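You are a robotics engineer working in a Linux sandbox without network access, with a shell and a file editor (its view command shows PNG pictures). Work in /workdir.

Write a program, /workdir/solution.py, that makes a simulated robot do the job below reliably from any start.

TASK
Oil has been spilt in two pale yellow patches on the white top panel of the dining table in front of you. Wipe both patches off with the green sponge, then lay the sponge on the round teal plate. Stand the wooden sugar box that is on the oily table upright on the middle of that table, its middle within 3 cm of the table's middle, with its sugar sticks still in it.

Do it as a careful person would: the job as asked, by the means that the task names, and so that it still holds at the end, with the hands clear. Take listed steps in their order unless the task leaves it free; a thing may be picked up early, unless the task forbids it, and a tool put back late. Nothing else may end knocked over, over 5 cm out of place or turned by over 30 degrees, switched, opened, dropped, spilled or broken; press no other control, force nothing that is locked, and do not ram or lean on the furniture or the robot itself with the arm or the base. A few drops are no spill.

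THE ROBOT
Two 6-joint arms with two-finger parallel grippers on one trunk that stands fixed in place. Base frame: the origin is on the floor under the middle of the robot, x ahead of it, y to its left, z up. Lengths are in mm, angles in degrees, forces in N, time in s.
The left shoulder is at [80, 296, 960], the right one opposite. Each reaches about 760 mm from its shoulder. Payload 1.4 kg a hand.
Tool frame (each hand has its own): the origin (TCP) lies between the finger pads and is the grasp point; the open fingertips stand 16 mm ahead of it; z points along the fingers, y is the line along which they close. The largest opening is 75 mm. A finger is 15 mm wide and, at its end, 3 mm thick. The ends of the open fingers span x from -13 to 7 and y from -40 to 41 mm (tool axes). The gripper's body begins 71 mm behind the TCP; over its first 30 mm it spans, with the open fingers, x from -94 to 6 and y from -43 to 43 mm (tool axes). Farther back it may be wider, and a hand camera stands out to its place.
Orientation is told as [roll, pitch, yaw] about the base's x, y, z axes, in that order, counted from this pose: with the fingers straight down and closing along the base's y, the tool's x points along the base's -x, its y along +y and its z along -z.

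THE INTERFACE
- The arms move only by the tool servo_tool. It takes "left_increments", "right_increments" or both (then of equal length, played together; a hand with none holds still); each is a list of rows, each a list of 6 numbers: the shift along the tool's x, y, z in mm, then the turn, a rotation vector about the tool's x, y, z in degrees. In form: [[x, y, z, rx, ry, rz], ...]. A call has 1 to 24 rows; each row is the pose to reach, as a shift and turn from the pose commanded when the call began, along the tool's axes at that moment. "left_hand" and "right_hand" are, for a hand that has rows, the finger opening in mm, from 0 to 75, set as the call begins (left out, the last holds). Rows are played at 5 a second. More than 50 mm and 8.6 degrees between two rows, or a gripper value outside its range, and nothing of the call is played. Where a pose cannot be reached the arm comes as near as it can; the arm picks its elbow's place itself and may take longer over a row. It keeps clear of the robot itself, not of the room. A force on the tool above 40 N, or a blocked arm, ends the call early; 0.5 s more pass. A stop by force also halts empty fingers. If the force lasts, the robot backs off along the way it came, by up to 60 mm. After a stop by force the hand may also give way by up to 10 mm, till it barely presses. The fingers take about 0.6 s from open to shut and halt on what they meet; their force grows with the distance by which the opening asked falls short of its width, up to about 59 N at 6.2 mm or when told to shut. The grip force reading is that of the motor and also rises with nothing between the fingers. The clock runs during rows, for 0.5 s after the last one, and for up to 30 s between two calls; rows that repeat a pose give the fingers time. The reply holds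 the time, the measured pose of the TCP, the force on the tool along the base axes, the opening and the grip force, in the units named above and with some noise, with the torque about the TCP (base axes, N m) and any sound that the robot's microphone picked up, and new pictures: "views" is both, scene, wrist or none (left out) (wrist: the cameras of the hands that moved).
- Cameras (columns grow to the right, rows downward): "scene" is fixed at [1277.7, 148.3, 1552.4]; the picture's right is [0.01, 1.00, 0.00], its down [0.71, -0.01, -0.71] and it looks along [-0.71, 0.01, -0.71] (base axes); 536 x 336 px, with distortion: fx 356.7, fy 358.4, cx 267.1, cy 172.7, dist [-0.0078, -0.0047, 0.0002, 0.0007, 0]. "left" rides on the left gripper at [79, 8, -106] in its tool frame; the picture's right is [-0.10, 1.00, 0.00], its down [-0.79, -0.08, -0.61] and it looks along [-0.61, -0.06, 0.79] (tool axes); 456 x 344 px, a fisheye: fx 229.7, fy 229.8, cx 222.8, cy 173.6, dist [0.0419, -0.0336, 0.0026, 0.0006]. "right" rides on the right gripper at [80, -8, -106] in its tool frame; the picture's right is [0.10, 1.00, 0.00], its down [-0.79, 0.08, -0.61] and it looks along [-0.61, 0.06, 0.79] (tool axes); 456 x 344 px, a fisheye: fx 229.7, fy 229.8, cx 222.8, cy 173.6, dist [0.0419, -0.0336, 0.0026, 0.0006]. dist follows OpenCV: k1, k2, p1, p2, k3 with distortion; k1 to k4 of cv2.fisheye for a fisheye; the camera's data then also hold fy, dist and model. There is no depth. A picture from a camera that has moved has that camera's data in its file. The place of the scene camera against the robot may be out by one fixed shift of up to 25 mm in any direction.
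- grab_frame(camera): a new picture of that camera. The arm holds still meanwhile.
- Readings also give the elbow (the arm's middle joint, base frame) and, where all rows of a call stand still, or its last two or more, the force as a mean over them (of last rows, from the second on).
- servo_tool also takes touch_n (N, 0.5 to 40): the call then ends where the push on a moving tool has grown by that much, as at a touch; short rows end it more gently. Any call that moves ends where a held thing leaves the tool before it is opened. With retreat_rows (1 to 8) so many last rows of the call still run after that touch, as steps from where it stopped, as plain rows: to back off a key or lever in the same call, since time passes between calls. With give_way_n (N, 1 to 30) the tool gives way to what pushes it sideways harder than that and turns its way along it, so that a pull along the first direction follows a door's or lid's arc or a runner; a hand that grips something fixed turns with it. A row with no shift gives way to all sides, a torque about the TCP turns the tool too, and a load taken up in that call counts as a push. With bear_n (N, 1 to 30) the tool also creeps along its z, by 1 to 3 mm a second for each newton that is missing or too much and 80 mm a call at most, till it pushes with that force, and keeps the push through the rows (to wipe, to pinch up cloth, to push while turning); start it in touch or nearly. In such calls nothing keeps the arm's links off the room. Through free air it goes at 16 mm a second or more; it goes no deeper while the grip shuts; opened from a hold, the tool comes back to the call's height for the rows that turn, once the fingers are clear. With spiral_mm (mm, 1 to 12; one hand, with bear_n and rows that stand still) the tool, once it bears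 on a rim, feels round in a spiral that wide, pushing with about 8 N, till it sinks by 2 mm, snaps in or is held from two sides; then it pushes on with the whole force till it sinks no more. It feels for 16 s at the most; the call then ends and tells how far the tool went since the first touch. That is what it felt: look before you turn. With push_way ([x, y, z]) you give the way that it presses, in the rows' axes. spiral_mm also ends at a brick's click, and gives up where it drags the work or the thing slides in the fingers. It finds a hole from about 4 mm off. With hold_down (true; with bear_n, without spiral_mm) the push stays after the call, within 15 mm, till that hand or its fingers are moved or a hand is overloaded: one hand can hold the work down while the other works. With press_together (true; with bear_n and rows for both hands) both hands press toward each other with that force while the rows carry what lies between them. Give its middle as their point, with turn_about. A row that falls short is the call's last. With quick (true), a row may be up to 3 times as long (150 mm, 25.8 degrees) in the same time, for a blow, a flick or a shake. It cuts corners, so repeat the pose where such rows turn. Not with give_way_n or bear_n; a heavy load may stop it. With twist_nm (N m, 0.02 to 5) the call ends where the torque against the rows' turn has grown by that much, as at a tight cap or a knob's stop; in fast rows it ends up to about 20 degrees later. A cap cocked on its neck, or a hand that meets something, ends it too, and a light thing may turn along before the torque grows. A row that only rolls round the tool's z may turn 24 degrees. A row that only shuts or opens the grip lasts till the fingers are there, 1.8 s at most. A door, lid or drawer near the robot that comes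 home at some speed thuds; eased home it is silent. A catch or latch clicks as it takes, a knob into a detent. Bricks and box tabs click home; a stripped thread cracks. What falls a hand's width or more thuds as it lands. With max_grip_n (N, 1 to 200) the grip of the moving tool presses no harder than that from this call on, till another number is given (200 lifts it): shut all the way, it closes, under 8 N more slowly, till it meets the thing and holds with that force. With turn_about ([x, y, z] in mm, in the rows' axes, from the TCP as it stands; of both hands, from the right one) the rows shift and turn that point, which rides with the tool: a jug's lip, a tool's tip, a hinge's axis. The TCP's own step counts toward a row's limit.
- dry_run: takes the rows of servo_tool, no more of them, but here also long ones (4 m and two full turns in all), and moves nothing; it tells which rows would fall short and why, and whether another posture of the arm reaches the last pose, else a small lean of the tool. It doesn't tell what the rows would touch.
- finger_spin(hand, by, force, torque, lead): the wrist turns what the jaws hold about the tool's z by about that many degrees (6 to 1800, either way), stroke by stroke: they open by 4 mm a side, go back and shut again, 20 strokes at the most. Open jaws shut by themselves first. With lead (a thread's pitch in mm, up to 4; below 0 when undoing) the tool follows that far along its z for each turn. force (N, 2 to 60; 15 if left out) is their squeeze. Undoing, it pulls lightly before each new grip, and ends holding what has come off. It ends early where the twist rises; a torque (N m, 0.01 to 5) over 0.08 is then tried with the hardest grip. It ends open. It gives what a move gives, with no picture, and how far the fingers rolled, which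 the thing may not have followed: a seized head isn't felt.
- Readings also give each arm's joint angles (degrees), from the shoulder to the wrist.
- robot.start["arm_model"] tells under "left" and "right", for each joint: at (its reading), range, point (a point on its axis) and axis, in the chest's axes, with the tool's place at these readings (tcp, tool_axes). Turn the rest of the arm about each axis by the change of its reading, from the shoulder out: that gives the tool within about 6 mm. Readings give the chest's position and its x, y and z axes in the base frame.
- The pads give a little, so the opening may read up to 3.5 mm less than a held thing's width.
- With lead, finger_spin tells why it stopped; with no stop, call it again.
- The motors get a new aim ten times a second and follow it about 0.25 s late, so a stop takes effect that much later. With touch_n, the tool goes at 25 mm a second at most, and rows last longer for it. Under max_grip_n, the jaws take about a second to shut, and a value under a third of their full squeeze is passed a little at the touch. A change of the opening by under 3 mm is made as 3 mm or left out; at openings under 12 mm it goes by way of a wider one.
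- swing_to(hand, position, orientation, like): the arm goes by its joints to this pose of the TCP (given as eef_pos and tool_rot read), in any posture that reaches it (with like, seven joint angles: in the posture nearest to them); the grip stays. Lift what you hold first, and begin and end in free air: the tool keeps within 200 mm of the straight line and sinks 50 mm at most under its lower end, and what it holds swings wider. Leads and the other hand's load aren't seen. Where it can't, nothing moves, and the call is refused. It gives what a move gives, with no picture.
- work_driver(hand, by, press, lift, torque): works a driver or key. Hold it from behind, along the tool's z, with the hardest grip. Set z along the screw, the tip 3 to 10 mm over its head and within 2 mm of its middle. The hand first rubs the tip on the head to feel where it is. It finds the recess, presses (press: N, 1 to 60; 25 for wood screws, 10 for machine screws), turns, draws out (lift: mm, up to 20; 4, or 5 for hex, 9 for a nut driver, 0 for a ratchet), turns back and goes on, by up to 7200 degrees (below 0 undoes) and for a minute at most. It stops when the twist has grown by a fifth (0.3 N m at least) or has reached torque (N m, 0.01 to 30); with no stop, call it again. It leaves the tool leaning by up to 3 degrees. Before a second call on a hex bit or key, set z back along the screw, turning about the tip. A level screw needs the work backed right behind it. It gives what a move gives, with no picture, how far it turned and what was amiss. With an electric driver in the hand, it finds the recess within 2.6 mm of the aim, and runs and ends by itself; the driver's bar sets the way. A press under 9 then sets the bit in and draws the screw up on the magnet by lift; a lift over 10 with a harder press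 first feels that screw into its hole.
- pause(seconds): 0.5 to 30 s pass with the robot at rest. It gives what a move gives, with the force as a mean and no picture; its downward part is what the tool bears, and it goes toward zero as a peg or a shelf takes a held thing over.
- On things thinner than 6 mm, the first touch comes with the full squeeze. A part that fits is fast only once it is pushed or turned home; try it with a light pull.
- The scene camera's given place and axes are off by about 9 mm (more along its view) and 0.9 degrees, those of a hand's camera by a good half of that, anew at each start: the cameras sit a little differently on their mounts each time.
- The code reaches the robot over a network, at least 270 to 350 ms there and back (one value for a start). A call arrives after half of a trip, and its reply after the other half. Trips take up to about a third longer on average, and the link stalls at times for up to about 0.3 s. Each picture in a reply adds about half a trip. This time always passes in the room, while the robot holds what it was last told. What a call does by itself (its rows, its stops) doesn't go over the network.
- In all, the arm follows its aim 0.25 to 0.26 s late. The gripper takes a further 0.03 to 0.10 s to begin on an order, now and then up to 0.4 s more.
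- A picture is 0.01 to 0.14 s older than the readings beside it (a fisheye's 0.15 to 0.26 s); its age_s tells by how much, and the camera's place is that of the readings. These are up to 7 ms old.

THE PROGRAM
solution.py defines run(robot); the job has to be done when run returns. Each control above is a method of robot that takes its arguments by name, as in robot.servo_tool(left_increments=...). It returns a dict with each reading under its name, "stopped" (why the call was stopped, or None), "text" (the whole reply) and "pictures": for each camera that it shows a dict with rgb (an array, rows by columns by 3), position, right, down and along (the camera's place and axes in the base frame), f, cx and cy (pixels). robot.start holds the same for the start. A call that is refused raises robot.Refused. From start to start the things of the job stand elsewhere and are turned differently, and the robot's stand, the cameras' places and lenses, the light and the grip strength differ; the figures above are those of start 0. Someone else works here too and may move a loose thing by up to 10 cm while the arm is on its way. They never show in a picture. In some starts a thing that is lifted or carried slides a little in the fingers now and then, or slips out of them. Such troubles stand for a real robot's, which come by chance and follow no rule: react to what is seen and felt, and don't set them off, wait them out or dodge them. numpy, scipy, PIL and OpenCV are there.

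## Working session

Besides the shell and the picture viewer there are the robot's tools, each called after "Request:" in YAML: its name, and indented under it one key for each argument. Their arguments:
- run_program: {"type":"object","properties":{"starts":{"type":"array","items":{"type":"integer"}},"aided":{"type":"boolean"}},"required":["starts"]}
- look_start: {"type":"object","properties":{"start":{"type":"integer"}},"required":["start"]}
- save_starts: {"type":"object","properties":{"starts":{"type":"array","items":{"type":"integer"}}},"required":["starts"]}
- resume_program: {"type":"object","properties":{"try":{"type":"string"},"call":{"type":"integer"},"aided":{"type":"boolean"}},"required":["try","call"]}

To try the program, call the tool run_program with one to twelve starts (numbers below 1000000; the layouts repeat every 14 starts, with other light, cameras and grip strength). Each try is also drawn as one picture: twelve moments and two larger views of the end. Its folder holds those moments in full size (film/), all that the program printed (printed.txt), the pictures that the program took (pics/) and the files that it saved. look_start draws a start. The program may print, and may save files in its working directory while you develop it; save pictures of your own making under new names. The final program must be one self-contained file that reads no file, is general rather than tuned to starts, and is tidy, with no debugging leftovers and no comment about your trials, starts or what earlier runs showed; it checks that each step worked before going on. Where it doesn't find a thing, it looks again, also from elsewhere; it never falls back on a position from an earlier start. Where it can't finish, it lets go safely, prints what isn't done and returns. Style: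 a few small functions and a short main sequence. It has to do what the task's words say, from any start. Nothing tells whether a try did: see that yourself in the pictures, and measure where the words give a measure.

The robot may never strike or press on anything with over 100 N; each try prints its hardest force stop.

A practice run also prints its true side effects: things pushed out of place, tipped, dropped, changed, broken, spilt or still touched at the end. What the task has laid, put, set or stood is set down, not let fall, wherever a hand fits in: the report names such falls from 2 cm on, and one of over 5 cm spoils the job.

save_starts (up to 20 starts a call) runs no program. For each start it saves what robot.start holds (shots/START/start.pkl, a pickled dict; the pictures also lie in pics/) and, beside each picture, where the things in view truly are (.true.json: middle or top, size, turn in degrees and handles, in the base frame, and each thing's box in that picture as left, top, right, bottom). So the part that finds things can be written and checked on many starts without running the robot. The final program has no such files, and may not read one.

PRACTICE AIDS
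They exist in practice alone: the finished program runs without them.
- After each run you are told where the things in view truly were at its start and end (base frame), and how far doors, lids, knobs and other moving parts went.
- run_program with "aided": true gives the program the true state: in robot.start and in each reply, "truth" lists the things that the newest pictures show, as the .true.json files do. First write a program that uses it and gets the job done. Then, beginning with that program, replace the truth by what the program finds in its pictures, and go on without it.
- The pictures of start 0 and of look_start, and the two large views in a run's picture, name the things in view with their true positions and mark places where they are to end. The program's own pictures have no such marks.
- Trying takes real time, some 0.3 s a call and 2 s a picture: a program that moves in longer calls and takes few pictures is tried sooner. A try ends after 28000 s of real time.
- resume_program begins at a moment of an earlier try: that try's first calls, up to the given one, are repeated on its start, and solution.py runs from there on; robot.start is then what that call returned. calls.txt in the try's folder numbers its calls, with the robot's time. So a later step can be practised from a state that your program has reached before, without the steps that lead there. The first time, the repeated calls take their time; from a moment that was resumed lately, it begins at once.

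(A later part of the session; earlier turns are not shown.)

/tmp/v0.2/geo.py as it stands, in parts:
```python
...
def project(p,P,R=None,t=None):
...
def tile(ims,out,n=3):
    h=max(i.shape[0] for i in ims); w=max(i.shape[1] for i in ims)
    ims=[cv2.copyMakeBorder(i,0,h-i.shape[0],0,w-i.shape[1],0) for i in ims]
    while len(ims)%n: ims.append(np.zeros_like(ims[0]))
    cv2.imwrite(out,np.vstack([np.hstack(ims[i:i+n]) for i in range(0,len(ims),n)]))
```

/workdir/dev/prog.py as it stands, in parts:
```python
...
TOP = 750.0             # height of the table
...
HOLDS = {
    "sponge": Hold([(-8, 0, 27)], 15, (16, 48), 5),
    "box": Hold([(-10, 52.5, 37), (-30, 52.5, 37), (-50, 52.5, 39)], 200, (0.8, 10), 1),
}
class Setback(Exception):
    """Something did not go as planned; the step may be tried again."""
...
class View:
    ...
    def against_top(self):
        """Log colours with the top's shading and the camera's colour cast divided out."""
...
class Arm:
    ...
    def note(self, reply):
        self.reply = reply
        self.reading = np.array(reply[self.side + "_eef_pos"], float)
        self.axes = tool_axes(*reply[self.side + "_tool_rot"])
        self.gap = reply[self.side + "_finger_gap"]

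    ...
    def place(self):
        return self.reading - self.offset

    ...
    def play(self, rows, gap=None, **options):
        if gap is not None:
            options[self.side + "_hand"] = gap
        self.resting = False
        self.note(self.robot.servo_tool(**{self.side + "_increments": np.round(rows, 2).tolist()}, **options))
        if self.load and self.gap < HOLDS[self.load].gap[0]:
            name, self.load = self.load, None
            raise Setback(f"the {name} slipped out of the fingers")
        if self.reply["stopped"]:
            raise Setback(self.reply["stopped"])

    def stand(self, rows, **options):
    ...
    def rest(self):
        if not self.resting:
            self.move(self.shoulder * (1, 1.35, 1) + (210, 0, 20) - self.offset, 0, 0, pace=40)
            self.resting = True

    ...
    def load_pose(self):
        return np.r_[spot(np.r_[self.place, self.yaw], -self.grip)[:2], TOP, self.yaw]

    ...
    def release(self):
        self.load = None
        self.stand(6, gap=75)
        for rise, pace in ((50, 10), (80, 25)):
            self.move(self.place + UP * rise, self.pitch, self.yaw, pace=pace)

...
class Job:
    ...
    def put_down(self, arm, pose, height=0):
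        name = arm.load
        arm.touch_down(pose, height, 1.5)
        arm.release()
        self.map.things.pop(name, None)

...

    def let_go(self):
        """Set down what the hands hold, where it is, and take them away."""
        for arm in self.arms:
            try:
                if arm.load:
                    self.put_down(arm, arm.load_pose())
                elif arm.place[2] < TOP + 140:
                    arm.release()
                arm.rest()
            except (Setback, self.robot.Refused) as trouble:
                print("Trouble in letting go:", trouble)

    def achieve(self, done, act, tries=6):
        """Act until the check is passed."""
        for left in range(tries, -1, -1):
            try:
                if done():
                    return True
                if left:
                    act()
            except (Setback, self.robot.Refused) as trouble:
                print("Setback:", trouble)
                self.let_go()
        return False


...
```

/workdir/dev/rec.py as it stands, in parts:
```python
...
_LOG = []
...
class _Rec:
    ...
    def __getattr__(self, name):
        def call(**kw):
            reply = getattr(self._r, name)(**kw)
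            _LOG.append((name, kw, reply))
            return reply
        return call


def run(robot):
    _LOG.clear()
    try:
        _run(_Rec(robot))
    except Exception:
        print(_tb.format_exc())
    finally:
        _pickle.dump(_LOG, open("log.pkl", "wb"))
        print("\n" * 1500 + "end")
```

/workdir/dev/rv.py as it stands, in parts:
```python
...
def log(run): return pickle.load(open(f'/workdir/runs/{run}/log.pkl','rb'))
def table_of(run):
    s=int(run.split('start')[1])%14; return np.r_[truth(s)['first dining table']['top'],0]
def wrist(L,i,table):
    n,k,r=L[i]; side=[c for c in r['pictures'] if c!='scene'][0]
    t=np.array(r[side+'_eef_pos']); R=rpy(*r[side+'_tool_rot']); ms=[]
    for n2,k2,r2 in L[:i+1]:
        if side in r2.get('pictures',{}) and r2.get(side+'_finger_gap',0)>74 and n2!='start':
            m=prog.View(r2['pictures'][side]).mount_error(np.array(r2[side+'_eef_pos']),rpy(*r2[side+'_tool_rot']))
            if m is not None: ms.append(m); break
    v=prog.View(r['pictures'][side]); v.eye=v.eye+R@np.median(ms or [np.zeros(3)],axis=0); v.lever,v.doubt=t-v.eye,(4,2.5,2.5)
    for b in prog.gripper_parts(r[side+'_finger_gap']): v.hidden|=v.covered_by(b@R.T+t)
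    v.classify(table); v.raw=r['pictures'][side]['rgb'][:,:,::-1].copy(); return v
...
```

View /workdir/dev/z.png

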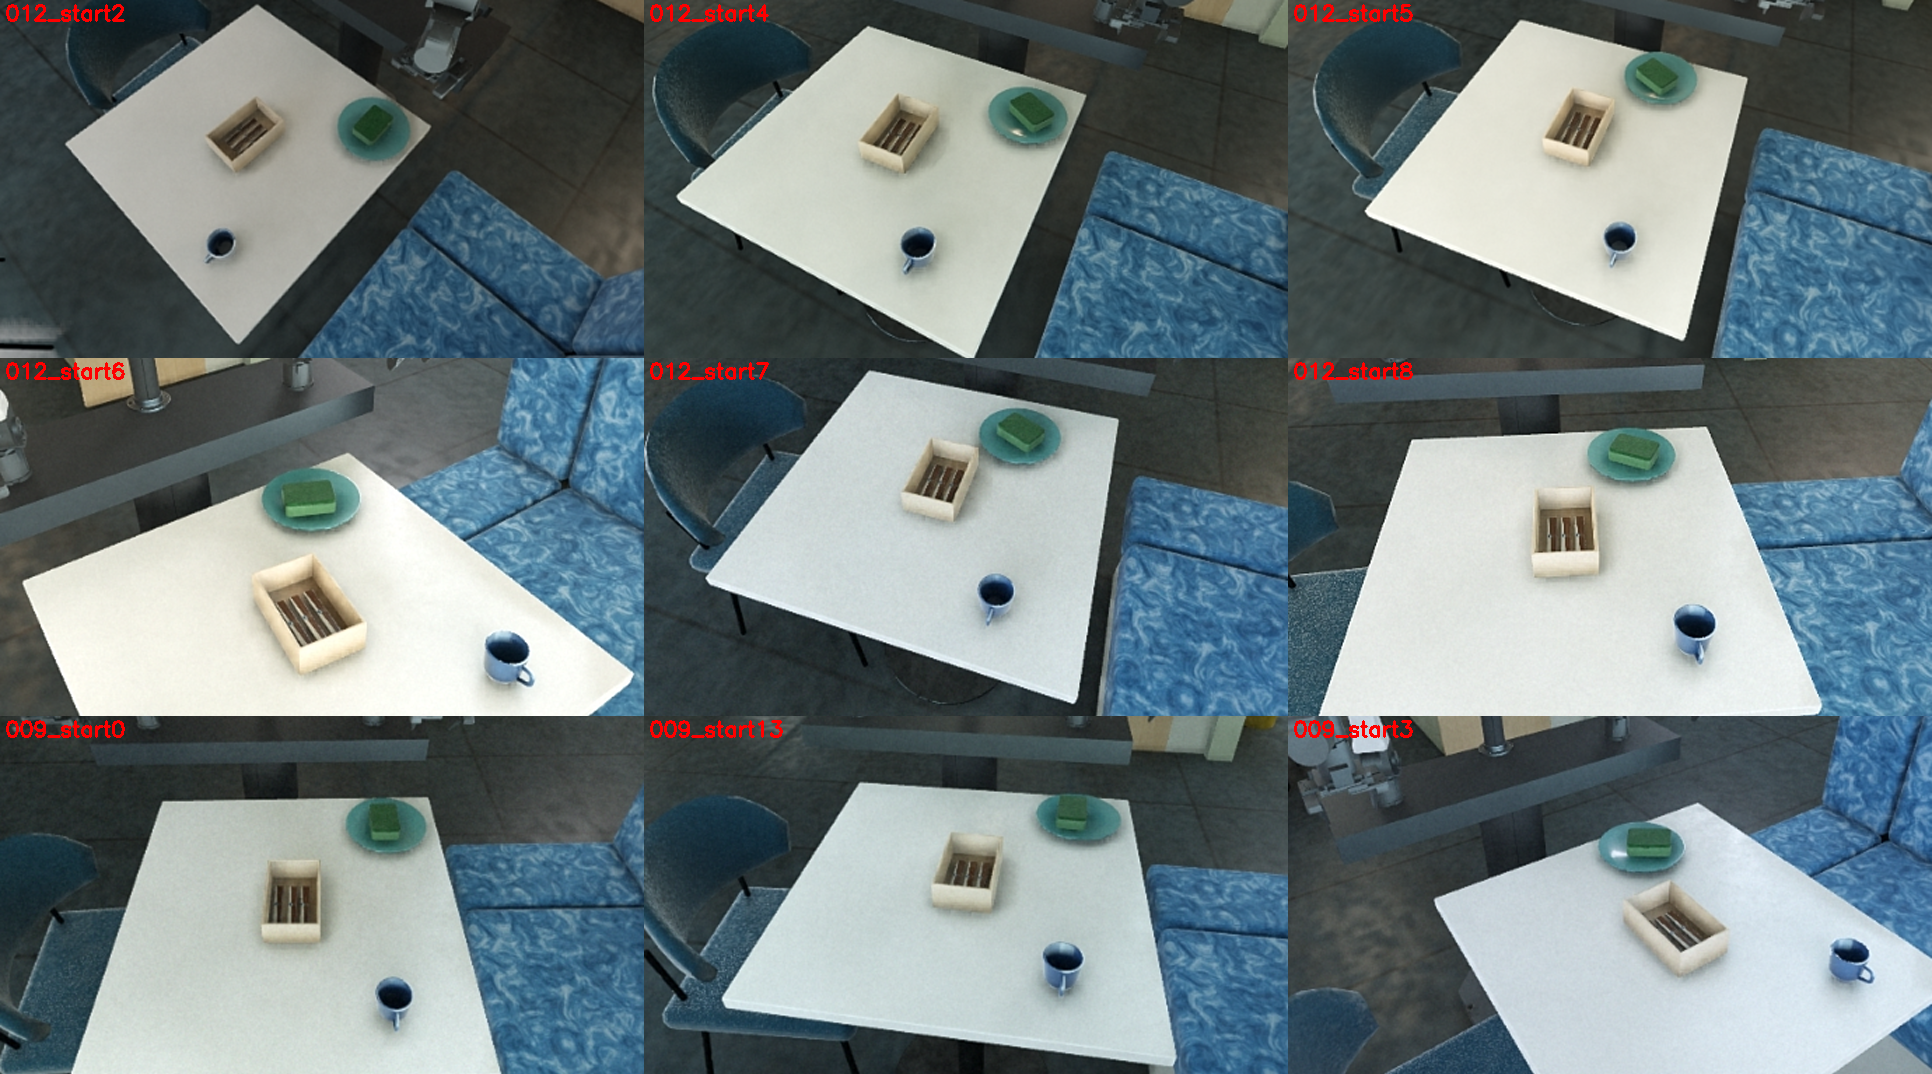

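```bash
cd /workdir/dev; cat > resid.py <<'EOF'
from rv import *
import sys,re
ims=[]
for run in sys.argv[1:]:
    run=run.rstrip('/').split('/')[-1]; L=log(run); tb=table_of(run)
    txt=open(f'/workdir/runs/{run}/printed.txt').read()
    i=int(re.findall(r'\[(\d+)\] scene',txt[:txt.index('## oil_gone -> True')])[-1])
    v=wrist(L,i,tb); side=[c for c in L[i][2]['pictures'] if c!='scene'][0]
    r,g,b=v.against_top(); X,Y=np.meshgrid(np.arange(-230,80,1.),np.arange(-200,30,1.),indexing='ij')
    uv=project(L[i][2]['pictures'][side],np.dstack([X+tb[0],Y+tb[1],X*0+750]),v.axes,v.eye).astype(np.float32)
    y=np.clip(128+(g-b)*1200,0,255).astype(np.uint8)
    a=cv2.remap(v.raw,uv[...,0],uv[...,1],cv2.INTER_CUBIC); c=cv2.cvtColor(cv2.remap(y,uv[...,0],uv[...,1],cv2.INTER_LINEAR),cv2.COLOR_GRAY2BGR)
    for im in (a,c):
        for p in ((-160,-62),(-8,-110)): cv2.circle(im,(p[1]+200,p[0]+230),45,(0,0,255),1)
    cv2.putText(a,run,(5,20),0,0.6,(0,0,255),2); ims.append(np.hstack([a,c]))
tile(ims,'/workdir/dev/z.png',4)
EOF
python resid.py ../runs/012_start* ../runs/009_start* ../runs/007_start*
cat > jumps.py <<'EOF'
from rv import *
import sys
for run in sys.argv[1:]:
    run=run.rstrip('/').split('/')[-1]; L=log(run); last={}; out=[]
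    for i,(n,k,r) in enumerate(L):
        for t in r.get('truth',[]) or []:
            if t['name'] in ('sponge','teal plate','wooden sugar box','espresso cup'):
                c=np.array(t['centre'])
                if t['name'] in last and np.linalg.norm(c-last[t['name']])>4: out.append(f"{i}:{t['name'][-6:]}{c.astype(int).tolist()}")
                last[t['name']]=c
    print(run,*out)
EOF
python jumps.py ../runs/012_start* ../runs/009_start*
```

```text
012_start2 16:sponge[458, -66, 769] 17:sponge[459, -65, 778] 18:sponge[612, -46, 798] 19:sponge[609, -48, 780] 20:sponge[605, -50, 769] 22:sponge[599, -9, 768] 23:sponge[593, 3, 768] 24:sponge[600, -6, 768] 25:sponge[621, -37, 768] 26:sponge[619, -31, 767] 27:sponge[600, 12, 767] 28:sponge[604, 6, 767] 29:sponge[628, -32, 768] 33:sponge[620, -23, 767] 34:sponge[607, -21, 768] 35:sponge[590, -20, 769] 36:sponge[579, -22, 778] 38:sponge[582, -17, 788] 39:sponge[579, -18, 781] 40:sponge[467, -3, 776] 41:sponge[464, 1, 778] 42:sponge[460, -2, 771] 43:sponge[467, 3, 768] 44:sponge[443, 45, 768] 45:sponge[439, 52, 768] 46:sponge[452, 40, 768] 47:sponge[475, 19, 768] 48:sponge[468, 30, 767] 49:sponge[445, 60, 767] 50:sponge[453, 52, 768] 51:sponge[481, 24, 768] 55:sponge[464, 36, 768] 56:sponge[446, 35, 769] 57:sponge[430, 28, 775] 58:sponge[428, 31, 781] 59:sponge[447, -106, 781] 65:sponge[436, -37, 787] 66:sponge[435, -36, 780] 67:sponge[432, -34, 774] 68:sponge[432, -33, 768] 87:sponge[429, -31, 783] 88:sponge[432, -33, 795] 89:sponge[379, 317, 802] 91:sponge[376, 319, 786] 92:sponge[377, 319, 775] 109:ar box[715, 185, 779] 110:ar box[713, 192, 784] 115:ar box[609, 100, 784] 117:ar box[608, 100, 782] 118:ar box[615, 96, 784] 119:ar box[615, 97, 777]
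012_start4 14:sponge[453, -197, 767] 16:sponge[448, -199, 770] 17:sponge[451, -199, 780] 18:sponge[608, -147, 794] 19:sponge[606, -148, 782] 20:sponge[601, -151, 772] 21:sponge[606, -151, 769] 22:sponge[599, -103, 768] 23:sponge[597, -93, 768] 24:sponge[606, -112, 768] 25:sponge[617, -137, 768] 26:sponge[615, -124, 768] 27:sponge[605, -88, 768] 28:sponge[610, -99, 768] 29:sponge[625, -136, 768] 33:sponge[619, -124, 768] 34:sponge[603, -114, 769] 35:sponge[585, -113, 770] 37:sponge[582, -111, 780] 38:sponge[458, -101, 783] 39:sponge[457, -101, 779] 40:sponge[461, -100, 768] 41:sponge[442, -49, 768] 42:sponge[441, -45, 768] 43:sponge[456, -65, 768] 44:sponge[472, -86, 768] 45:sponge[461, -62, 768] 46:sponge[447, -40, 768] 47:sponge[458, -55, 768] 48:sponge[478, -83, 768] 49:sponge[476, -78, 767] 51:sponge[469, -64, 768] 52:sponge[457, -60, 768] 53:sponge[437, -60, 770] 54:sponge[426, -64, 780] 56:sponge[447, -207, 780] 61:sponge[445, -208, 796] 62:sponge[412, 224, 798] 63:sponge[407, 226, 791] 65:sponge[405, 225, 774] 90:ar box[674, 141, 782] 91:ar box[677, 140, 786] 93:ar box[612, -8, 793] 95:ar box[603, -10, 779] 96:ar box[607, -13, 780]
012_start5 16:sponge[448, -154, 772] 17:sponge[452, -153, 781] 18:sponge[613, -104, 794] 19:sponge[609, -104, 781] 20:sponge[605, -105, 769] 22:sponge[600, -65, 767] 23:sponge[594, -49, 768] 24:sponge[602, -63, 768] 25:sponge[619, -91, 768] 26:sponge[617, -86, 767] 27:sponge[603, -47, 767] 28:sponge[606, -52, 767] 29:sponge[625, -89, 768] 33:sponge[618, -81, 767] 34:sponge[601, -74, 768] 35:sponge[584, -74, 770] 37:sponge[585, -72, 782] 38:sponge[580, -71, 779] 39:sponge[467, -57, 782] 40:sponge[465, -58, 776] 41:sponge[468, -56, 768] 42:sponge[445, -10, 768] 43:sponge[441, -4, 768] 44:sponge[456, -21, 768] 45:sponge[475, -41, 768] 46:sponge[469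, -29, 767] 47:sponge[447, 3, 767] 48:sponge[456, -7, 767] 49:sponge[481, -36, 768] 50:sponge[479, -33, 766] 53:sponge[463, -23, 768] 54:sponge[442, -24, 769] 55:sponge[433, -25, 782] 58:sponge[444, -160, 776] 59:sponge[447, -165, 779] 64:sponge[449, -164, 796] 65:sponge[376, 155, 800] 66:sponge[371, 157, 792] 68:sponge[368, 154, 775] 88:ar box[592, 187, 781] 89:ar box[595, 187, 790] 90:ar box[599, 187, 792] 91:ar box[604, 40, 804] 92:ar box[602, 40, 791] 93:ar box[596, 38, 778]
012_start6 16:sponge[394, -202, 770] 17:sponge[401, -200, 780] 18:sponge[556, -149, 791] 19:sponge[552, -149, 780] 20:sponge[549, -151, 769] 22:sponge[541, -111, 767] 23:sponge[537, -100, 767] 24:sponge[543, -112, 767] 25:sponge[558, -142, 767] 26:sponge[556, -135, 767] 27:sponge[543, -95, 767] 28:sponge[545, -101, 767] 29:sponge[564, -144, 767] 32:sponge[559, -129, 767] 33:sponge[552, -122, 767] 34:sponge[533, -112, 769] 35:sponge[527, -111, 780] 37:sponge[529, -107, 784] 38:sponge[525, -108, 777] 39:sponge[414, -102, 779] 40:sponge[408, -102, 772] 41:sponge[413, -99, 768] 42:sponge[394, -64, 767] 43:sponge[387, -53, 767] 44:sponge[402, -70, 767] 45:sponge[420, -91, 767] 46:sponge[412, -79, 767] 47:sponge[393, -50, 767] 48:sponge[399, -58, 767] 49:sponge[424, -89, 767] 52:sponge[416, -76, 766] 53:sponge[401, -70, 768] 54:sponge[380, -73, 773] 55:sponge[378, -70, 780] 56:sponge[397, -205, 780] 62:sponge[395, -210, 791] 63:sponge[398, -209, 795] 64:sponge[331, 156, 802] 65:sponge[324, 159, 795] 67:sponge[320, 153, 774] 86:ar box[537, 143, 782] 87:ar box[533, 145, 784] 90:ar box[561, 0, 797] 91:ar box[557, -2, 790] 92:ar box[554, -5, 780]
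012_start7 15:sponge[395, -153, 771] 16:sponge[402, -149, 781] 17:sponge[563, -99, 793] 18:sponge[561, -101, 783] 19:sponge[557, -103, 770] 21:sponge[547, -62, 768] 22:sponge[544, -48, 768] 23:sponge[548, -55, 767] 24:sponge[570, -96, 767] 25:sponge[567, -87, 767] 26:sponge[548, -38, 768] 27:sponge[552, -45, 767] 28:sponge[576, -94, 767] 31:sponge[569, -78, 767] 32:sponge[564, -73, 768] 33:sponge[542, -63, 769] 34:sponge[527, -65, 773] 36:sponge[531, -57, 788] 37:sponge[526, -60, 781] 38:sponge[416, -52, 777] 39:sponge[412, -55, 771] 40:sponge[416, -52, 768] 41:sponge[390, -7, 768] 42:sponge[383, 1, 768] 43:sponge[401, -17, 767] 44:sponge[419, -35, 767] 45:sponge[412, -24, 767] 46:sponge[387, 7, 767] 47:sponge[399, -5, 767] 48:sponge[425, -33, 767] 51:sponge[416, -21, 767] 52:sponge[403, -17, 768] 53:sponge[378, -19, 770] 54:sponge[373, -18, 777] 55:sponge[402, -158, 784] 56:sponge[398, -160, 780] 61:sponge[397, -162, 794] 62:sponge[364, 164, 802] 63:sponge[361, 166, 793] 65:sponge[357, 163, 774] 90:ar box[652, 170, 781] 92:ar box[557, 48, 790] 93:ar box[554, 44, 789] 94:ar box[550, 44, 783] 95:ar box[555, 40, 780]
012_start8 15:sponge[446, -101, 770] 16:sponge[452, -97, 779] 17:sponge[613, -46, 800] 18:sponge[609, -49, 783] 19:sponge[604, -52, 770] 20:sponge[609, -50, 768] 21:sponge[598, -8, 768] 22:sponge[592, 6, 768] 23:sponge[604, -10, 768] 24:sponge[621, -37, 768] 25:sponge[618, -26, 767] 26:sponge[601, 11, 767] 27:sponge[605, 5, 767] 28:sponge[630, -36, 767] 31:sponge[626, -23, 767] 32:sponge[621, -21, 768] 33:sponge[604, -12, 769] 34:sponge[588, -12, 770] 35:sponge[577, -13, 779] 37:sponge[580, -10, 787] 38:sponge[576, -11, 781] 39:sponge[467, 1, 780] 40:sponge[464, -1, 775] 41:sponge[469, 3, 768] 42:sponge[442, 49, 768] 43:sponge[437, 57, 768] 44:sponge[455, 39,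 768] 45:sponge[475, 21, 768] 46:sponge[463, 39, 767] 47:sponge[444, 62, 767] 48:sponge[457, 50, 767] 49:sponge[482, 24, 767] 52:sponge[469, 42, 767] 53:sponge[461, 44, 768] 54:sponge[444, 42, 770] 55:sponge[429, 36, 775] 56:sponge[425, 34, 778] 57:sponge[428, 37, 783] 58:sponge[451, -102, 784] 59:sponge[450, -106, 783] 64:sponge[447, -109, 796] 65:sponge[451, -107, 801] 66:sponge[380, 243, 805] 67:sponge[375, 240, 793] 69:sponge[373, 238, 776] 70:sponge[376, 242, 774] 90:ar box[657, 247, 784] 91:ar box[658, 247, 788] 92:ar box[607, 95, 791] 93:ar box[604, 92, 789] 94:ar box[600, 93, 780] 95:ar box[607, 90, 781]
009_start0 14:sponge[331, -68, 771] 15:sponge[335, -64, 780] 16:sponge[606, -44, 796] 17:sponge[601, -45, 782] 18:sponge[603, -45, 773] 19:sponge[605, -45, 767] 20:sponge[596, -7, 767] 21:sponge[590, 6, 767] 22:sponge[598, -6, 767] 23:sponge[618, -36, 767] 24:sponge[617, -31, 766] 25:sponge[595, 18, 767] 26:sponge[600, 11, 767] 27:sponge[626, -34, 767] 30:sponge[624, -27, 766] 31:sponge[614, -17, 767] 32:sponge[599, -12, 767] 33:sponge[582, -11, 768] 34:sponge[574, -11, 779] 36:sponge[576, -6, 785] 37:sponge[572, -8, 777] 38:sponge[461, 0, 781] 39:sponge[465, 3, 782] 40:sponge[466, 4, 768] 41:sponge[442, 46, 767] 42:sponge[436, 54, 767] 43:sponge[451, 39, 767] 44:sponge[473, 19, 767] 45:sponge[468, 29, 766] 46:sponge[441, 64, 767] 47:sponge[451, 54, 767] 48:sponge[480, 25, 767] 51:sponge[474, 34, 766] 52:sponge[460, 39, 767] 53:sponge[439, 38, 768] 54:sponge[423, 31, 773] 55:sponge[422, 34, 779] 56:sponge[441, -101, 782] 63:sponge[407, -38, 785] 64:sponge[407, -37, 780] 65:sponge[408, -36, 770] 66:sponge[410, -34, 767] 83:sponge[405, -30, 779] 84:sponge[411, -35, 799] 85:sponge[376, 303, 802] 87:sponge[377, 303, 786] 88:sponge[377, 303, 775] 107:ar box[607, 226,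 781] 108:ar box[609, 227, 785] 109:ar box[615, 98, 782] 110:ar box[613, 96, 778]
009_start13 11:sponge[453, -97, 767] 13:sponge[448, -100, 770] 14:sponge[452, -97, 780] 15:sponge[609, -42, 796] 16:sponge[607, -45, 782] 17:sponge[608, -45, 773] 18:sponge[610, -44, 768] 19:sponge[599, -4, 768] 20:sponge[593, 10, 768] 21:sponge[603, -3, 768] 22:sponge[622, -32, 767] 23:sponge[620, -26, 767] 24:sponge[600, 20, 767] 25:sponge[604, 14, 767] 26:sponge[631, -31, 767] 29:sponge[627, -21, 767] 30:sponge[621, -15, 767] 31:sponge[603, -7, 768] 32:sponge[587, -8, 769] 33:sponge[578, -8, 778] 35:sponge[580, -3, 788] 36:sponge[577, -5, 781] 37:sponge[462, 0, 776] 39:sponge[468, 6, 768] 40:sponge[442, 49, 768] 41:sponge[436, 58, 768] 42:sponge[452, 43, 767] 43:sponge[477, 22, 767] 44:sponge[466, 38, 767] 45:sponge[442, 66, 767] 46:sponge[454, 54, 767] 47:sponge[481, 28, 767] 50:sponge[473, 40, 767] 51:sponge[461, 44, 768] 52:sponge[441, 42, 770] 53:sponge[429, 34, 777] 54:sponge[424, 33, 776] 55:sponge[427, 36, 780] 56:sponge[445, -103, 782] 57:sponge[445, -108, 780] 63:sponge[457, -21, 789] 64:sponge[456, -21, 780] 65:sponge[454, -20, 770] 84:sponge[452, -18, 783] 85:sponge[456, -20, 794] 86:sponge[369, 289, 798] 88:sponge[371, 292, 781] 89:sponge[373, 292, 775] 110:ar box[652, 292, 781] 111:ar box[657, 294, 785] 112:ar box[608, 100, 788] 114:ar box[614, 95, 792] 115:ar box[616, 92, 782] 116:ar box[617, 93, 777]
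009_start2 13:sponge[462, -63, 767] 15:sponge[458, -65, 770] 16:sponge[458, -65, 777] 17:sponge[461, -63, 781] 18:sponge[611, -45, 797] 19:sponge[606, -50, 780] 20:sponge[607, -50, 772] 21:sponge[610, -49, 769] 22:sponge[600, -8, 768] 23:sponge[594, 5, 768] 24:sponge[601, -6, 768] 25:sponge[623, -36, 768] 26:sponge[621, -30, 767] 27:sponge[602, 12, 768] 28:sponge[606, 7, 767] 29:sponge[628, -30, 768] 34:sponge[608, -21, 769] 35:sponge[593, -21, 770] 36:sponge[583, -21, 781] 38:sponge[583, -17, 785] 41:sponge[464, -3, 773] 42:sponge[463, 0, 780] 43:sponge[467, 3, 781] 44:sponge[469, 5, 769] 45:sponge[445, 49, 768] 46:sponge[440, 55, 768] 47:sponge[455, 41, 768] 48:sponge[478, 21, 768] 49:sponge[470, 33, 768] 50:sponge[445, 65, 768] 51:sponge[456, 53, 768] 52:sponge[483, 26, 768] 53:sponge[481, 30, 767] 56:sponge[466, 38, 768] 57:sponge[448, 37, 769] 58:sponge[432, 31, 776] 60:sponge[446, -104, 783] 61:sponge[446, -109, 780] 67:sponge[439, -37, 788] 68:sponge[435, -36, 780] 69:sponge[435, -36, 772] 89:sponge[433, -33, 784] 90:sponge[434, -35, 793] 91:sponge[376, 315, 803] 93:sponge[379, 316, 786] 94:sponge[379, 316, 775] 111:ar box[715, 186, 780] 112:ar box[712, 189, 783] 113:ar box[709, 191, 785] 117:ar box[606, 102, 783] 118:ar box[610, 100, 784] 119:ar box[618, 96, 785] 120:ar box[620, 98, 777]
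009_start3 13:sponge[504, -146, 768] 15:sponge[499, -148, 770] 16:sponge[502, -145, 780] 17:sponge[660, -98, 797] 18:sponge[656, -99, 781] 19:sponge[658, -98, 775] 20:sponge[663, -97, 768] 21:sponge[654, -52, 768] 22:sponge[652, -42, 768] 23:sponge[659, -53, 768] 24:sponge[674, -83, 768] 25:sponge[673, -77, 767] 26:sponge[661, -35, 768] 27:sponge[664, -41, 767] 28:sponge[683, -80, 768] 33:sponge[666, -68, 769] 34:sponge[650, -65, 769] 35:sponge[638, -66, 773] 37:sponge[639, -62, 786] 40:sponge[510, -54, 775] 41:sponge[510, -50, 780] 42:sponge[513, -47, 781] 43:sponge[518, -44, 768] 44:sponge[496, 6, 768] 45:sponge[494, 10, 768] 46:sponge[510, -8, 768] 47:sponge[527, -30, 768] 48:sponge[519, -11, 768] 49:sponge[504, 16, 768] 50:sponge[510, 8, 767] 51:sponge[535, -26, 768] 52:sponge[533, -22, 767] 54:sponge[527, -10, 767] 55:sponge[518, -7, 768] 56:sponge[500, -5, 769] 57:sponge[483, -10, 772] 58:sponge[478, -10, 778] 59:sponge[480, -7, 782] 60:sponge[502, -154, 785] 61:sponge[499, -157, 782] 66:sponge[497, -159, 794] 68:sponge[417, 147, 807] 69:sponge[411, 148, 794] 71:sponge[412, 152, 779] 72:sponge[414, 155, 775] 87:ar box[680, 267, 778] 89:ar box[676, 269, 781] 91:ar box[677, 270, 787] 92:ar box[652, 43, 805] 93:ar box[654, 42, 792] 94:ar box[654, 41, 784] 95:ar box[660, 36, 782] 96:ar box[660, 36, 777]
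```

View /workdir/dev/z.png

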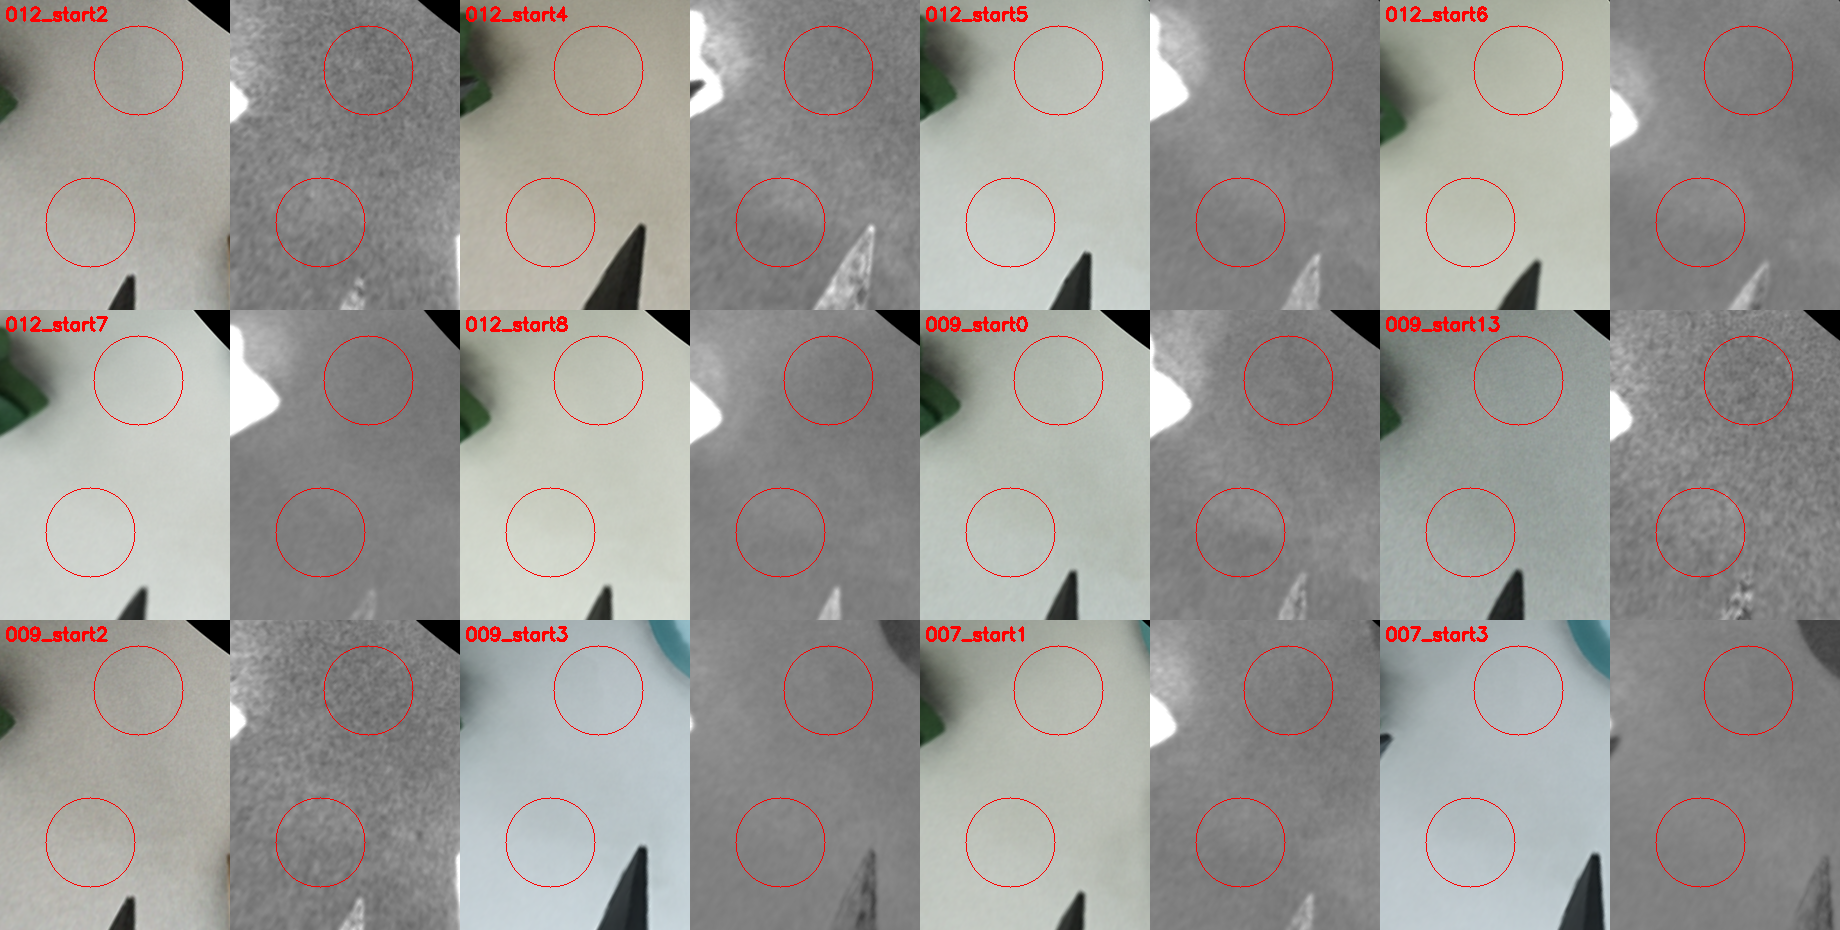

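```bash
cd /workdir/dev; python - <<'EOF'
s=open('prog.py').read()
s=s.replace('''        if self.load and self.gap < HOLDS[self.load].gap[0]:
            name, self.load = self.load, None
            raise Setback(f"the {name} slipped out of the fingers")
        if self.reply["stopped"]:
            raise Setback(self.reply["stopped"])
''','''        stopped = self.reply["stopped"]
        if stopped:
            self.note(self.robot.pause(seconds=2))
        if self.load and self.gap < HOLDS[self.load].gap[0]:
            name, self.load = self.load, None
            raise Setback(f"the {name} slipped out of the fingers")
        if stopped:
            raise Setback(stopped)
''')
a=s.index('    def let_go(self):'); b=s.index('    def achieve(')
s=s[:a]+'''    def let_go(self):
        """Set down what the hands hold, where it is, and take them away."""
        for arm in self.arms * 2:
            try:
                if arm.load:
                    self.put_down(arm, arm.load_pose())
                elif arm.place[2] < TOP + 140 or arm.gap < 70:
                    arm.release()
                arm.rest()
            except (Setback, self.robot.Refused) as trouble:
                print("Setback in letting go:", trouble)

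'''+s[b:]
open('prog.py','w').write(s)
r=open('rec.py').read()
r=r.replace('''            _LOG.append((name, kw, reply))
''','''            _LOG.append((name, kw, reply))
            if reply.get("stopped"):
                print("STOPPED", reply["stopped"], reply["text"][:900])
''').replace('"\\n" * 1500','" " * 1500')
open('rec.py','w').write(r)
EOF
cat > jumps.py <<'EOF'
from rv import *
import sys
for run in sys.argv[1:]:
    run=run.rstrip('/').split('/')[-1]; L=log(run); last={}; out=[]; rel={}
    for i,(n,k,r) in enumerate(L):
        if 'left_eef_pos' not in r or not r.get('truth'): continue
        for t in r['truth']:
            nm=t['name']
            if nm not in ('sponge','teal plate','wooden sugar box','espresso cup'): continue
            c=np.array(t['centre']); held=None
            for s in ('left','right'):
                d=c-r[s+'_eef_pos']
                if r[s+'_finger_gap']<60 and np.linalg.norm(d)<(45 if nm=='sponge' else 100) and nm in('sponge','wooden sugar box'): held=(s,d)
            if held:
                if nm in rel and abs(held[1][2]-rel[nm])>7 and 'bear_n' not in k: out.append(f"{i}:slide {nm[-6:]} {held[1][2]-rel[nm]:.0f} z{c[2]:.0f} gap{r[held[0]+'_finger_gap']}"); rel[nm]=held[1][2]
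                rel.setdefault(nm,held[1][2]-(3 if nm=='sponge' else 0))
            else:
                if nm in last and np.linalg.norm(c-last[nm])>(12 if nm in rel else 3): out.append(f"{i}:MOVED {nm[-6:]}{last[nm].astype(int).tolist()}>{c.astype(int).tolist()}")
                rel.pop(nm,None)
            last[nm]=c
    print(run,*out)
EOF
python jumps.py ../runs/012_start* ../runs/009_start* ../runs/007*; cd ..; cat dev/prog.py dev/rec.py > solution.py; python -c "import solution"
```

```text
012_start2
012_start4 62:slide sponge -7 z798 gap24.6
012_start5
012_start6
012_start7
012_start8
009_start0 109:slide ar box -27 z782 gap5.5
009_start13
009_start2 117:slide ar box -9 z783 gap5.6
009_start3
007_start1
007_start3 102:slide ar box -22 z784 gap5.0
```

Request:
run_program:
  starts: [9,10,11,12,14,15,26,28,38,45,52,54]
  aided: true

```text
start 9: the program ran to its end; ended at 178 s after 103 calls; force stops 0; side effects: none; picture: runs/013_start9/film.png
truly, at the start (base frame, mm): sponge middle [450.0, -150.0, 766.0]; teal plate middle [374.0, 184.0, 758.0], turned -111.0 degrees; wooden sugar box middle [618.0, 128.0, 777.0], turned 0.0 degrees; first dining table top [605.0, 40.0, 750.0], turned 0.0 degrees; sugar stick middle [618.0, 103.0, 759.0], turned 0.0 degrees
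truly, at the end (base frame, mm): sponge middle [371.0, 185.0, 772.0]; teal plate middle [374.0, 184.0, 758.0], turned -111.0 degrees; wooden sugar box middle [604.0, 44.0, 777.0], turned 3.0 degrees; first dining table top [605.0, 40.0, 750.0], turned 0.0 degrees
5 t163.7 l n3 [585.2  82.7 789.6] [0.4, -29.8, 0.0] F[2.6, -0.3, 0.9] gap 5.7 56.7N   
  96 t166.5 l n10 [585.3  82.7 789.1] [0.4, -29.9, 0.0] F[2.4, 0.0, 2.7] gap 5.7 56.5N  {'bear_n': 1.5} 
  97 t168.9 l n6 [591.2  79.  788.8] [-0.8, -31.6, 0.6] F[1.1, 0.2, 1.1] gap 74.9 0.0N 75  
  98 t170.9 l n5 [589.8  79.5 826.8] [0.3, -29.3, 0.1] F[10.7, -4.3, -0.3] gap 74.9 0.1N   
  99 t172.5 l n4 [592.6  79.3 920.3] [-0.6, -31.1, 0.6] F[5.7, -1.7, 1.6] gap 74.9 0.0N   
  100 t175.8 l n12 [285.3 386.4 976.3] [-0.1, 0.6, 0.1] F[-0.2, 0.8, -1.8] gap 74.9 0.1N   
## box_centred
    [101] scene  sponge [359 179  61] 0.99 plate [365 173   1] 0.94 box [599  31   3] 0.97 table [597.6  29.4   0.2]
## box_centred -> True
## sponge_laid
    [102] scene  sponge [359 179  61] 0.99 plate [366 173   2] 0.95 box [599  31   3] 0.97 table [597.6  29.4   0.2]
    [103] scene  sponge [359 179  60] 0.97 plate [366 173   1] 0.94 box [599  31   3] 0.97 table [597.6  29.4   0.2]
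## sponge_laid -> True
## let_go
                                                                                                                                                                                                                                                                                                                                                                                                                                                                                                                                                                                                                                                                                                                                                                                                                                                                                                                                                                                                                                                                                                                                                                                                                                                                                                                                                                                                                                                                                                                                                            end

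start 10: the program ran to its end; ended at 258 s after 141 calls; force stops 0; side effects: none; picture: runs/013_start10/film.png
truly, at the start (base frame, mm): sponge middle [450.0, -150.0, 766.0]; teal plate middle [345.0, 287.0, 758.0], turned -107.0 degrees; wooden sugar box middle [626.0, 212.0, 777.0], turned 0.0 degrees; first dining table top [605.0, 40.0, 750.0], turned 0.0 degrees; sugar stick middle [626.0, 187.0, 759.0], turned 0.0 degrees; sugar stick middle [626.0, 212.0, 759.0], turned 0.0 degrees; sugar stick middle [626.0, 237.0, 759.0], turned 0.0 degrees
truly, at the end (base frame, mm): sponge middle [344.0, 286.0, 772.0]; teal plate middle [345.0, 287.0, 758.0], turned -107.0 degrees; wooden sugar box middle [604.0, 36.0, 777.0], turned 0.0 degrees; first dining table top [605.0, 40.0, 750.0], turned 0.0 degrees
9 l n3 [586.   95.9 790. ] [-0.4, -30.2, 0.6] F[3.7, -0.7, 0.1] gap 5.5 53.1N   
  134 t245.8 l n10 [587.7  93.6 787.3] [-1.2, -30.8, 0.8] F[1.2, 0.6, 3.1] gap 5.5 52.5N  {'bear_n': 1.5} 
  135 t248.7 l n6 [587.8  93.9 787.6] [-1.3, -30.8, 0.8] F[0.1, 1.2, -0.1] gap 74.6 0.0N 75  
  136 t250.5 l n5 [585.9  93.  818.6] [0.2, -29.5, 0.3] F[6.2, -1.9, -1.4] gap 74.6 0.0N   
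  137 t252.2 l n4 [587.   92.3 904.1] [-0.3, -30.4, 0.5] F[-4.5, 2.5, -2.6] gap 74.6 0.1N   
  138 t255.4 l n12 [286.9 403.3 980.5] [0.1, -0.5, 0.2] F[1.8, -2.1, -0.5] gap 74.6 0.0N   
## box_centred
    [139] scene  sponge [329 294  -1] 0.96 plate [338 289   1] 0.91 box [598  42   0] 0.96 table [597.   44.4   0.2]
## box_centred -> True
## sponge_laid
    [140] scene  sponge [329 294  -1] 0.95 plate [338 288   0] 0.92 box [598  42   0] 0.96 table [597.   44.4   0.2]
    [141] scene  sponge [329 294  -1] 0.96 plate [338 288   0] 0.92 box [598  42   0] 0.96 table [597.   44.4   0.2]
## sponge_laid -> True
## let_go
                                                                                                                                                                                                                                                                                                                                                                                                                                                                                                                                                                                                                                                                                                                                                                                                                                                                                                                                                                                                                                                                                                                                                                                                                                                                                                                                                                                                                                                                                                                                                            end

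start 11: the program ran to its end; ended at 233 s after 132 calls; force stops 0; side effects: none; picture: runs/013_start11/film.png
truly, at the start (base frame, mm): sponge middle [388.0, -77.0, 766.0]; teal plate middle [395.0, 261.0, 758.0], turned -14.0 degrees; wooden sugar box middle [674.0, 167.0, 777.0], turned 0.0 degrees; first dining table top [655.0, 40.0, 750.0], turned 0.0 degrees; sugar stick middle [674.0, 192.0, 759.0], turned 0.0 degrees; sugar stick middle [674.0, 167.0, 759.0], turned 0.0 degrees; sugar stick middle [674.0, 142.0, 759.0], turned 0.0 degrees
truly, at the end (base frame, mm): sponge middle [390.0, 249.0, 772.0]; teal plate middle [395.0, 261.0, 758.0], turned -14.0 degrees; wooden sugar box middle [662.0, 41.0, 777.0], turned 0.0 degrees; first dining table top [655.0, 40.0, 750.0], turned 0.0 degrees
 n3 [622.5  91.7 794.4] [0.0, -38.2, -0.2] F[3.9, -1.3, -1.0] gap 5.6 59.3N   
  125 t221.7 l n10 [627.3  87.9 792.8] [-1.3, -39.5, 0.4] F[-0.5, 0.6, 2.4] gap 5.6 59.3N  {'bear_n': 1.5} 
  126 t224.1 l n6 [629.3  86.4 791.7] [-1.6, -40.3, 0.8] F[-3.0, 1.6, 1.3] gap 74.6 0.0N 75  
  127 t226.0 l n5 [626.4  87.1 831.7] [0.3, -37.2, -0.6] F[-12.2, 5.7, -1.0] gap 74.6 0.1N   
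  128 t227.8 l n4 [627.3  85.4 917.5] [-0.3, -38.7, -0.4] F[0.2, 1.2, 0.3] gap 74.6 0.0N   
  129 t231.1 l n12 [306.8 404.  972.3] [0.3, 0.2, -0.1] F[-0.2, 0.0, -0.4] gap 74.6 0.1N   
## box_centred
    [130] scene  sponge [407 248 -10] 0.96 plate [420 263   3] 0.93 box [679  43  -1] 0.95 table [673.6  39.4  -0.5]
## box_centred -> True
## sponge_laid
    [131] scene  sponge [407 248 -11] 0.96 plate [420 264   0] 0.92 box [679  42  -1] 0.94 table [673.6  39.4  -0.5]
    [132] scene  sponge [407 248 -10] 0.96 plate [419 264   1] 0.92 box [679  42   0] 0.93 table [673.6  39.4  -0.5]
## sponge_laid -> True
## let_go
                                                                                                                                                                                                                                                                                                                                                                                                                                                                                                                                                                                                                                                                                                                                                                                                                                                                                                                                                                                                                                                                                                                                                                                                                                                                                                                                                                                                                                                                                                                                                            end

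start 12: the program ran to its end; ended at 178 s after 105 calls; force stops 0; side effects: sugar stick tipped; sugar stick was pushed out of place; picture: runs/013_start12/film.png
truly, at the start (base frame, mm): sponge middle [450.0, -150.0, 766.0]; teal plate middle [398.0, 176.0, 758.0], turned 92.0 degrees; wooden sugar box middle [640.0, 180.0, 777.0], turned 0.0 degrees; first dining table top [605.0, 40.0, 750.0], turned 0.0 degrees; sugar stick middle [640.0, 155.0, 759.0], turned 0.0 degrees; sugar stick middle [640.0, 180.0, 759.0], turned 0.0 degrees; sugar stick middle [640.0, 205.0, 759.0], turned 0.0 degrees
truly, at the end (base frame, mm): sponge middle [389.0, 182.0, 772.0]; teal plate middle [398.0, 176.0, 758.0], turned 92.0 degrees; wooden sugar box middle [609.0, 40.0, 777.0], turned 1.0 degrees; first dining table top [605.0, 40.0, 750.0], turned 0.0 degrees
3.3 l n2 [595.8 100.4 788.6] [-0.8, -34.4, 0.9] F[8.3, -4.1, -0.6] gap 5.7 56.1N   
  98 t166.1 l n10 [596.1  99.7 786. ] [-1.2, -34.6, 1.0] F[5.0, -2.3, 1.9] gap 5.7 56.0N  {'bear_n': 1.5} 
  99 t168.6 l n6 [597.4 100.  780.9] [-1.3, -35.4, 1.3] F[-2.7, 0.3, 0.5] gap 75.0 0.0N 75  
  100 t170.6 l n6 [596.   99.5 824.1] [0.0, -33.7, 0.3] F[-3.5, 2.2, -2.4] gap 75.0 0.1N   
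  101 t172.4 l n4 [600.7  98.2 919.9] [-1.1, -35.6, 0.9] F[-12.3, 5.7, -2.9] gap 75.0 0.1N   
  102 t175.6 l n12 [283.6 417.7 973.6] [0.9, 0.8, 0.2] F[4.9, 1.4, 1.8] gap 75.0 0.0N   
## box_centred
    [103] scene  sponge [381 193  52] 0.96 plate [397 186   1] 0.93 box [611  50   2] 0.92 table [606.2  50.    0.2]
## box_centred -> True
## sponge_laid
    [104] scene  sponge [381 193  52] 0.95 plate [398 186   1] 0.94 box [612  51   1] 0.94 table [606.2  50.    0.2]
    [105] scene  sponge [380 193  53] 0.96 plate [398 186   2] 0.93 box [611  50   1] 0.94 table [606.2  50.    0.2]
## sponge_laid -> True
## let_go
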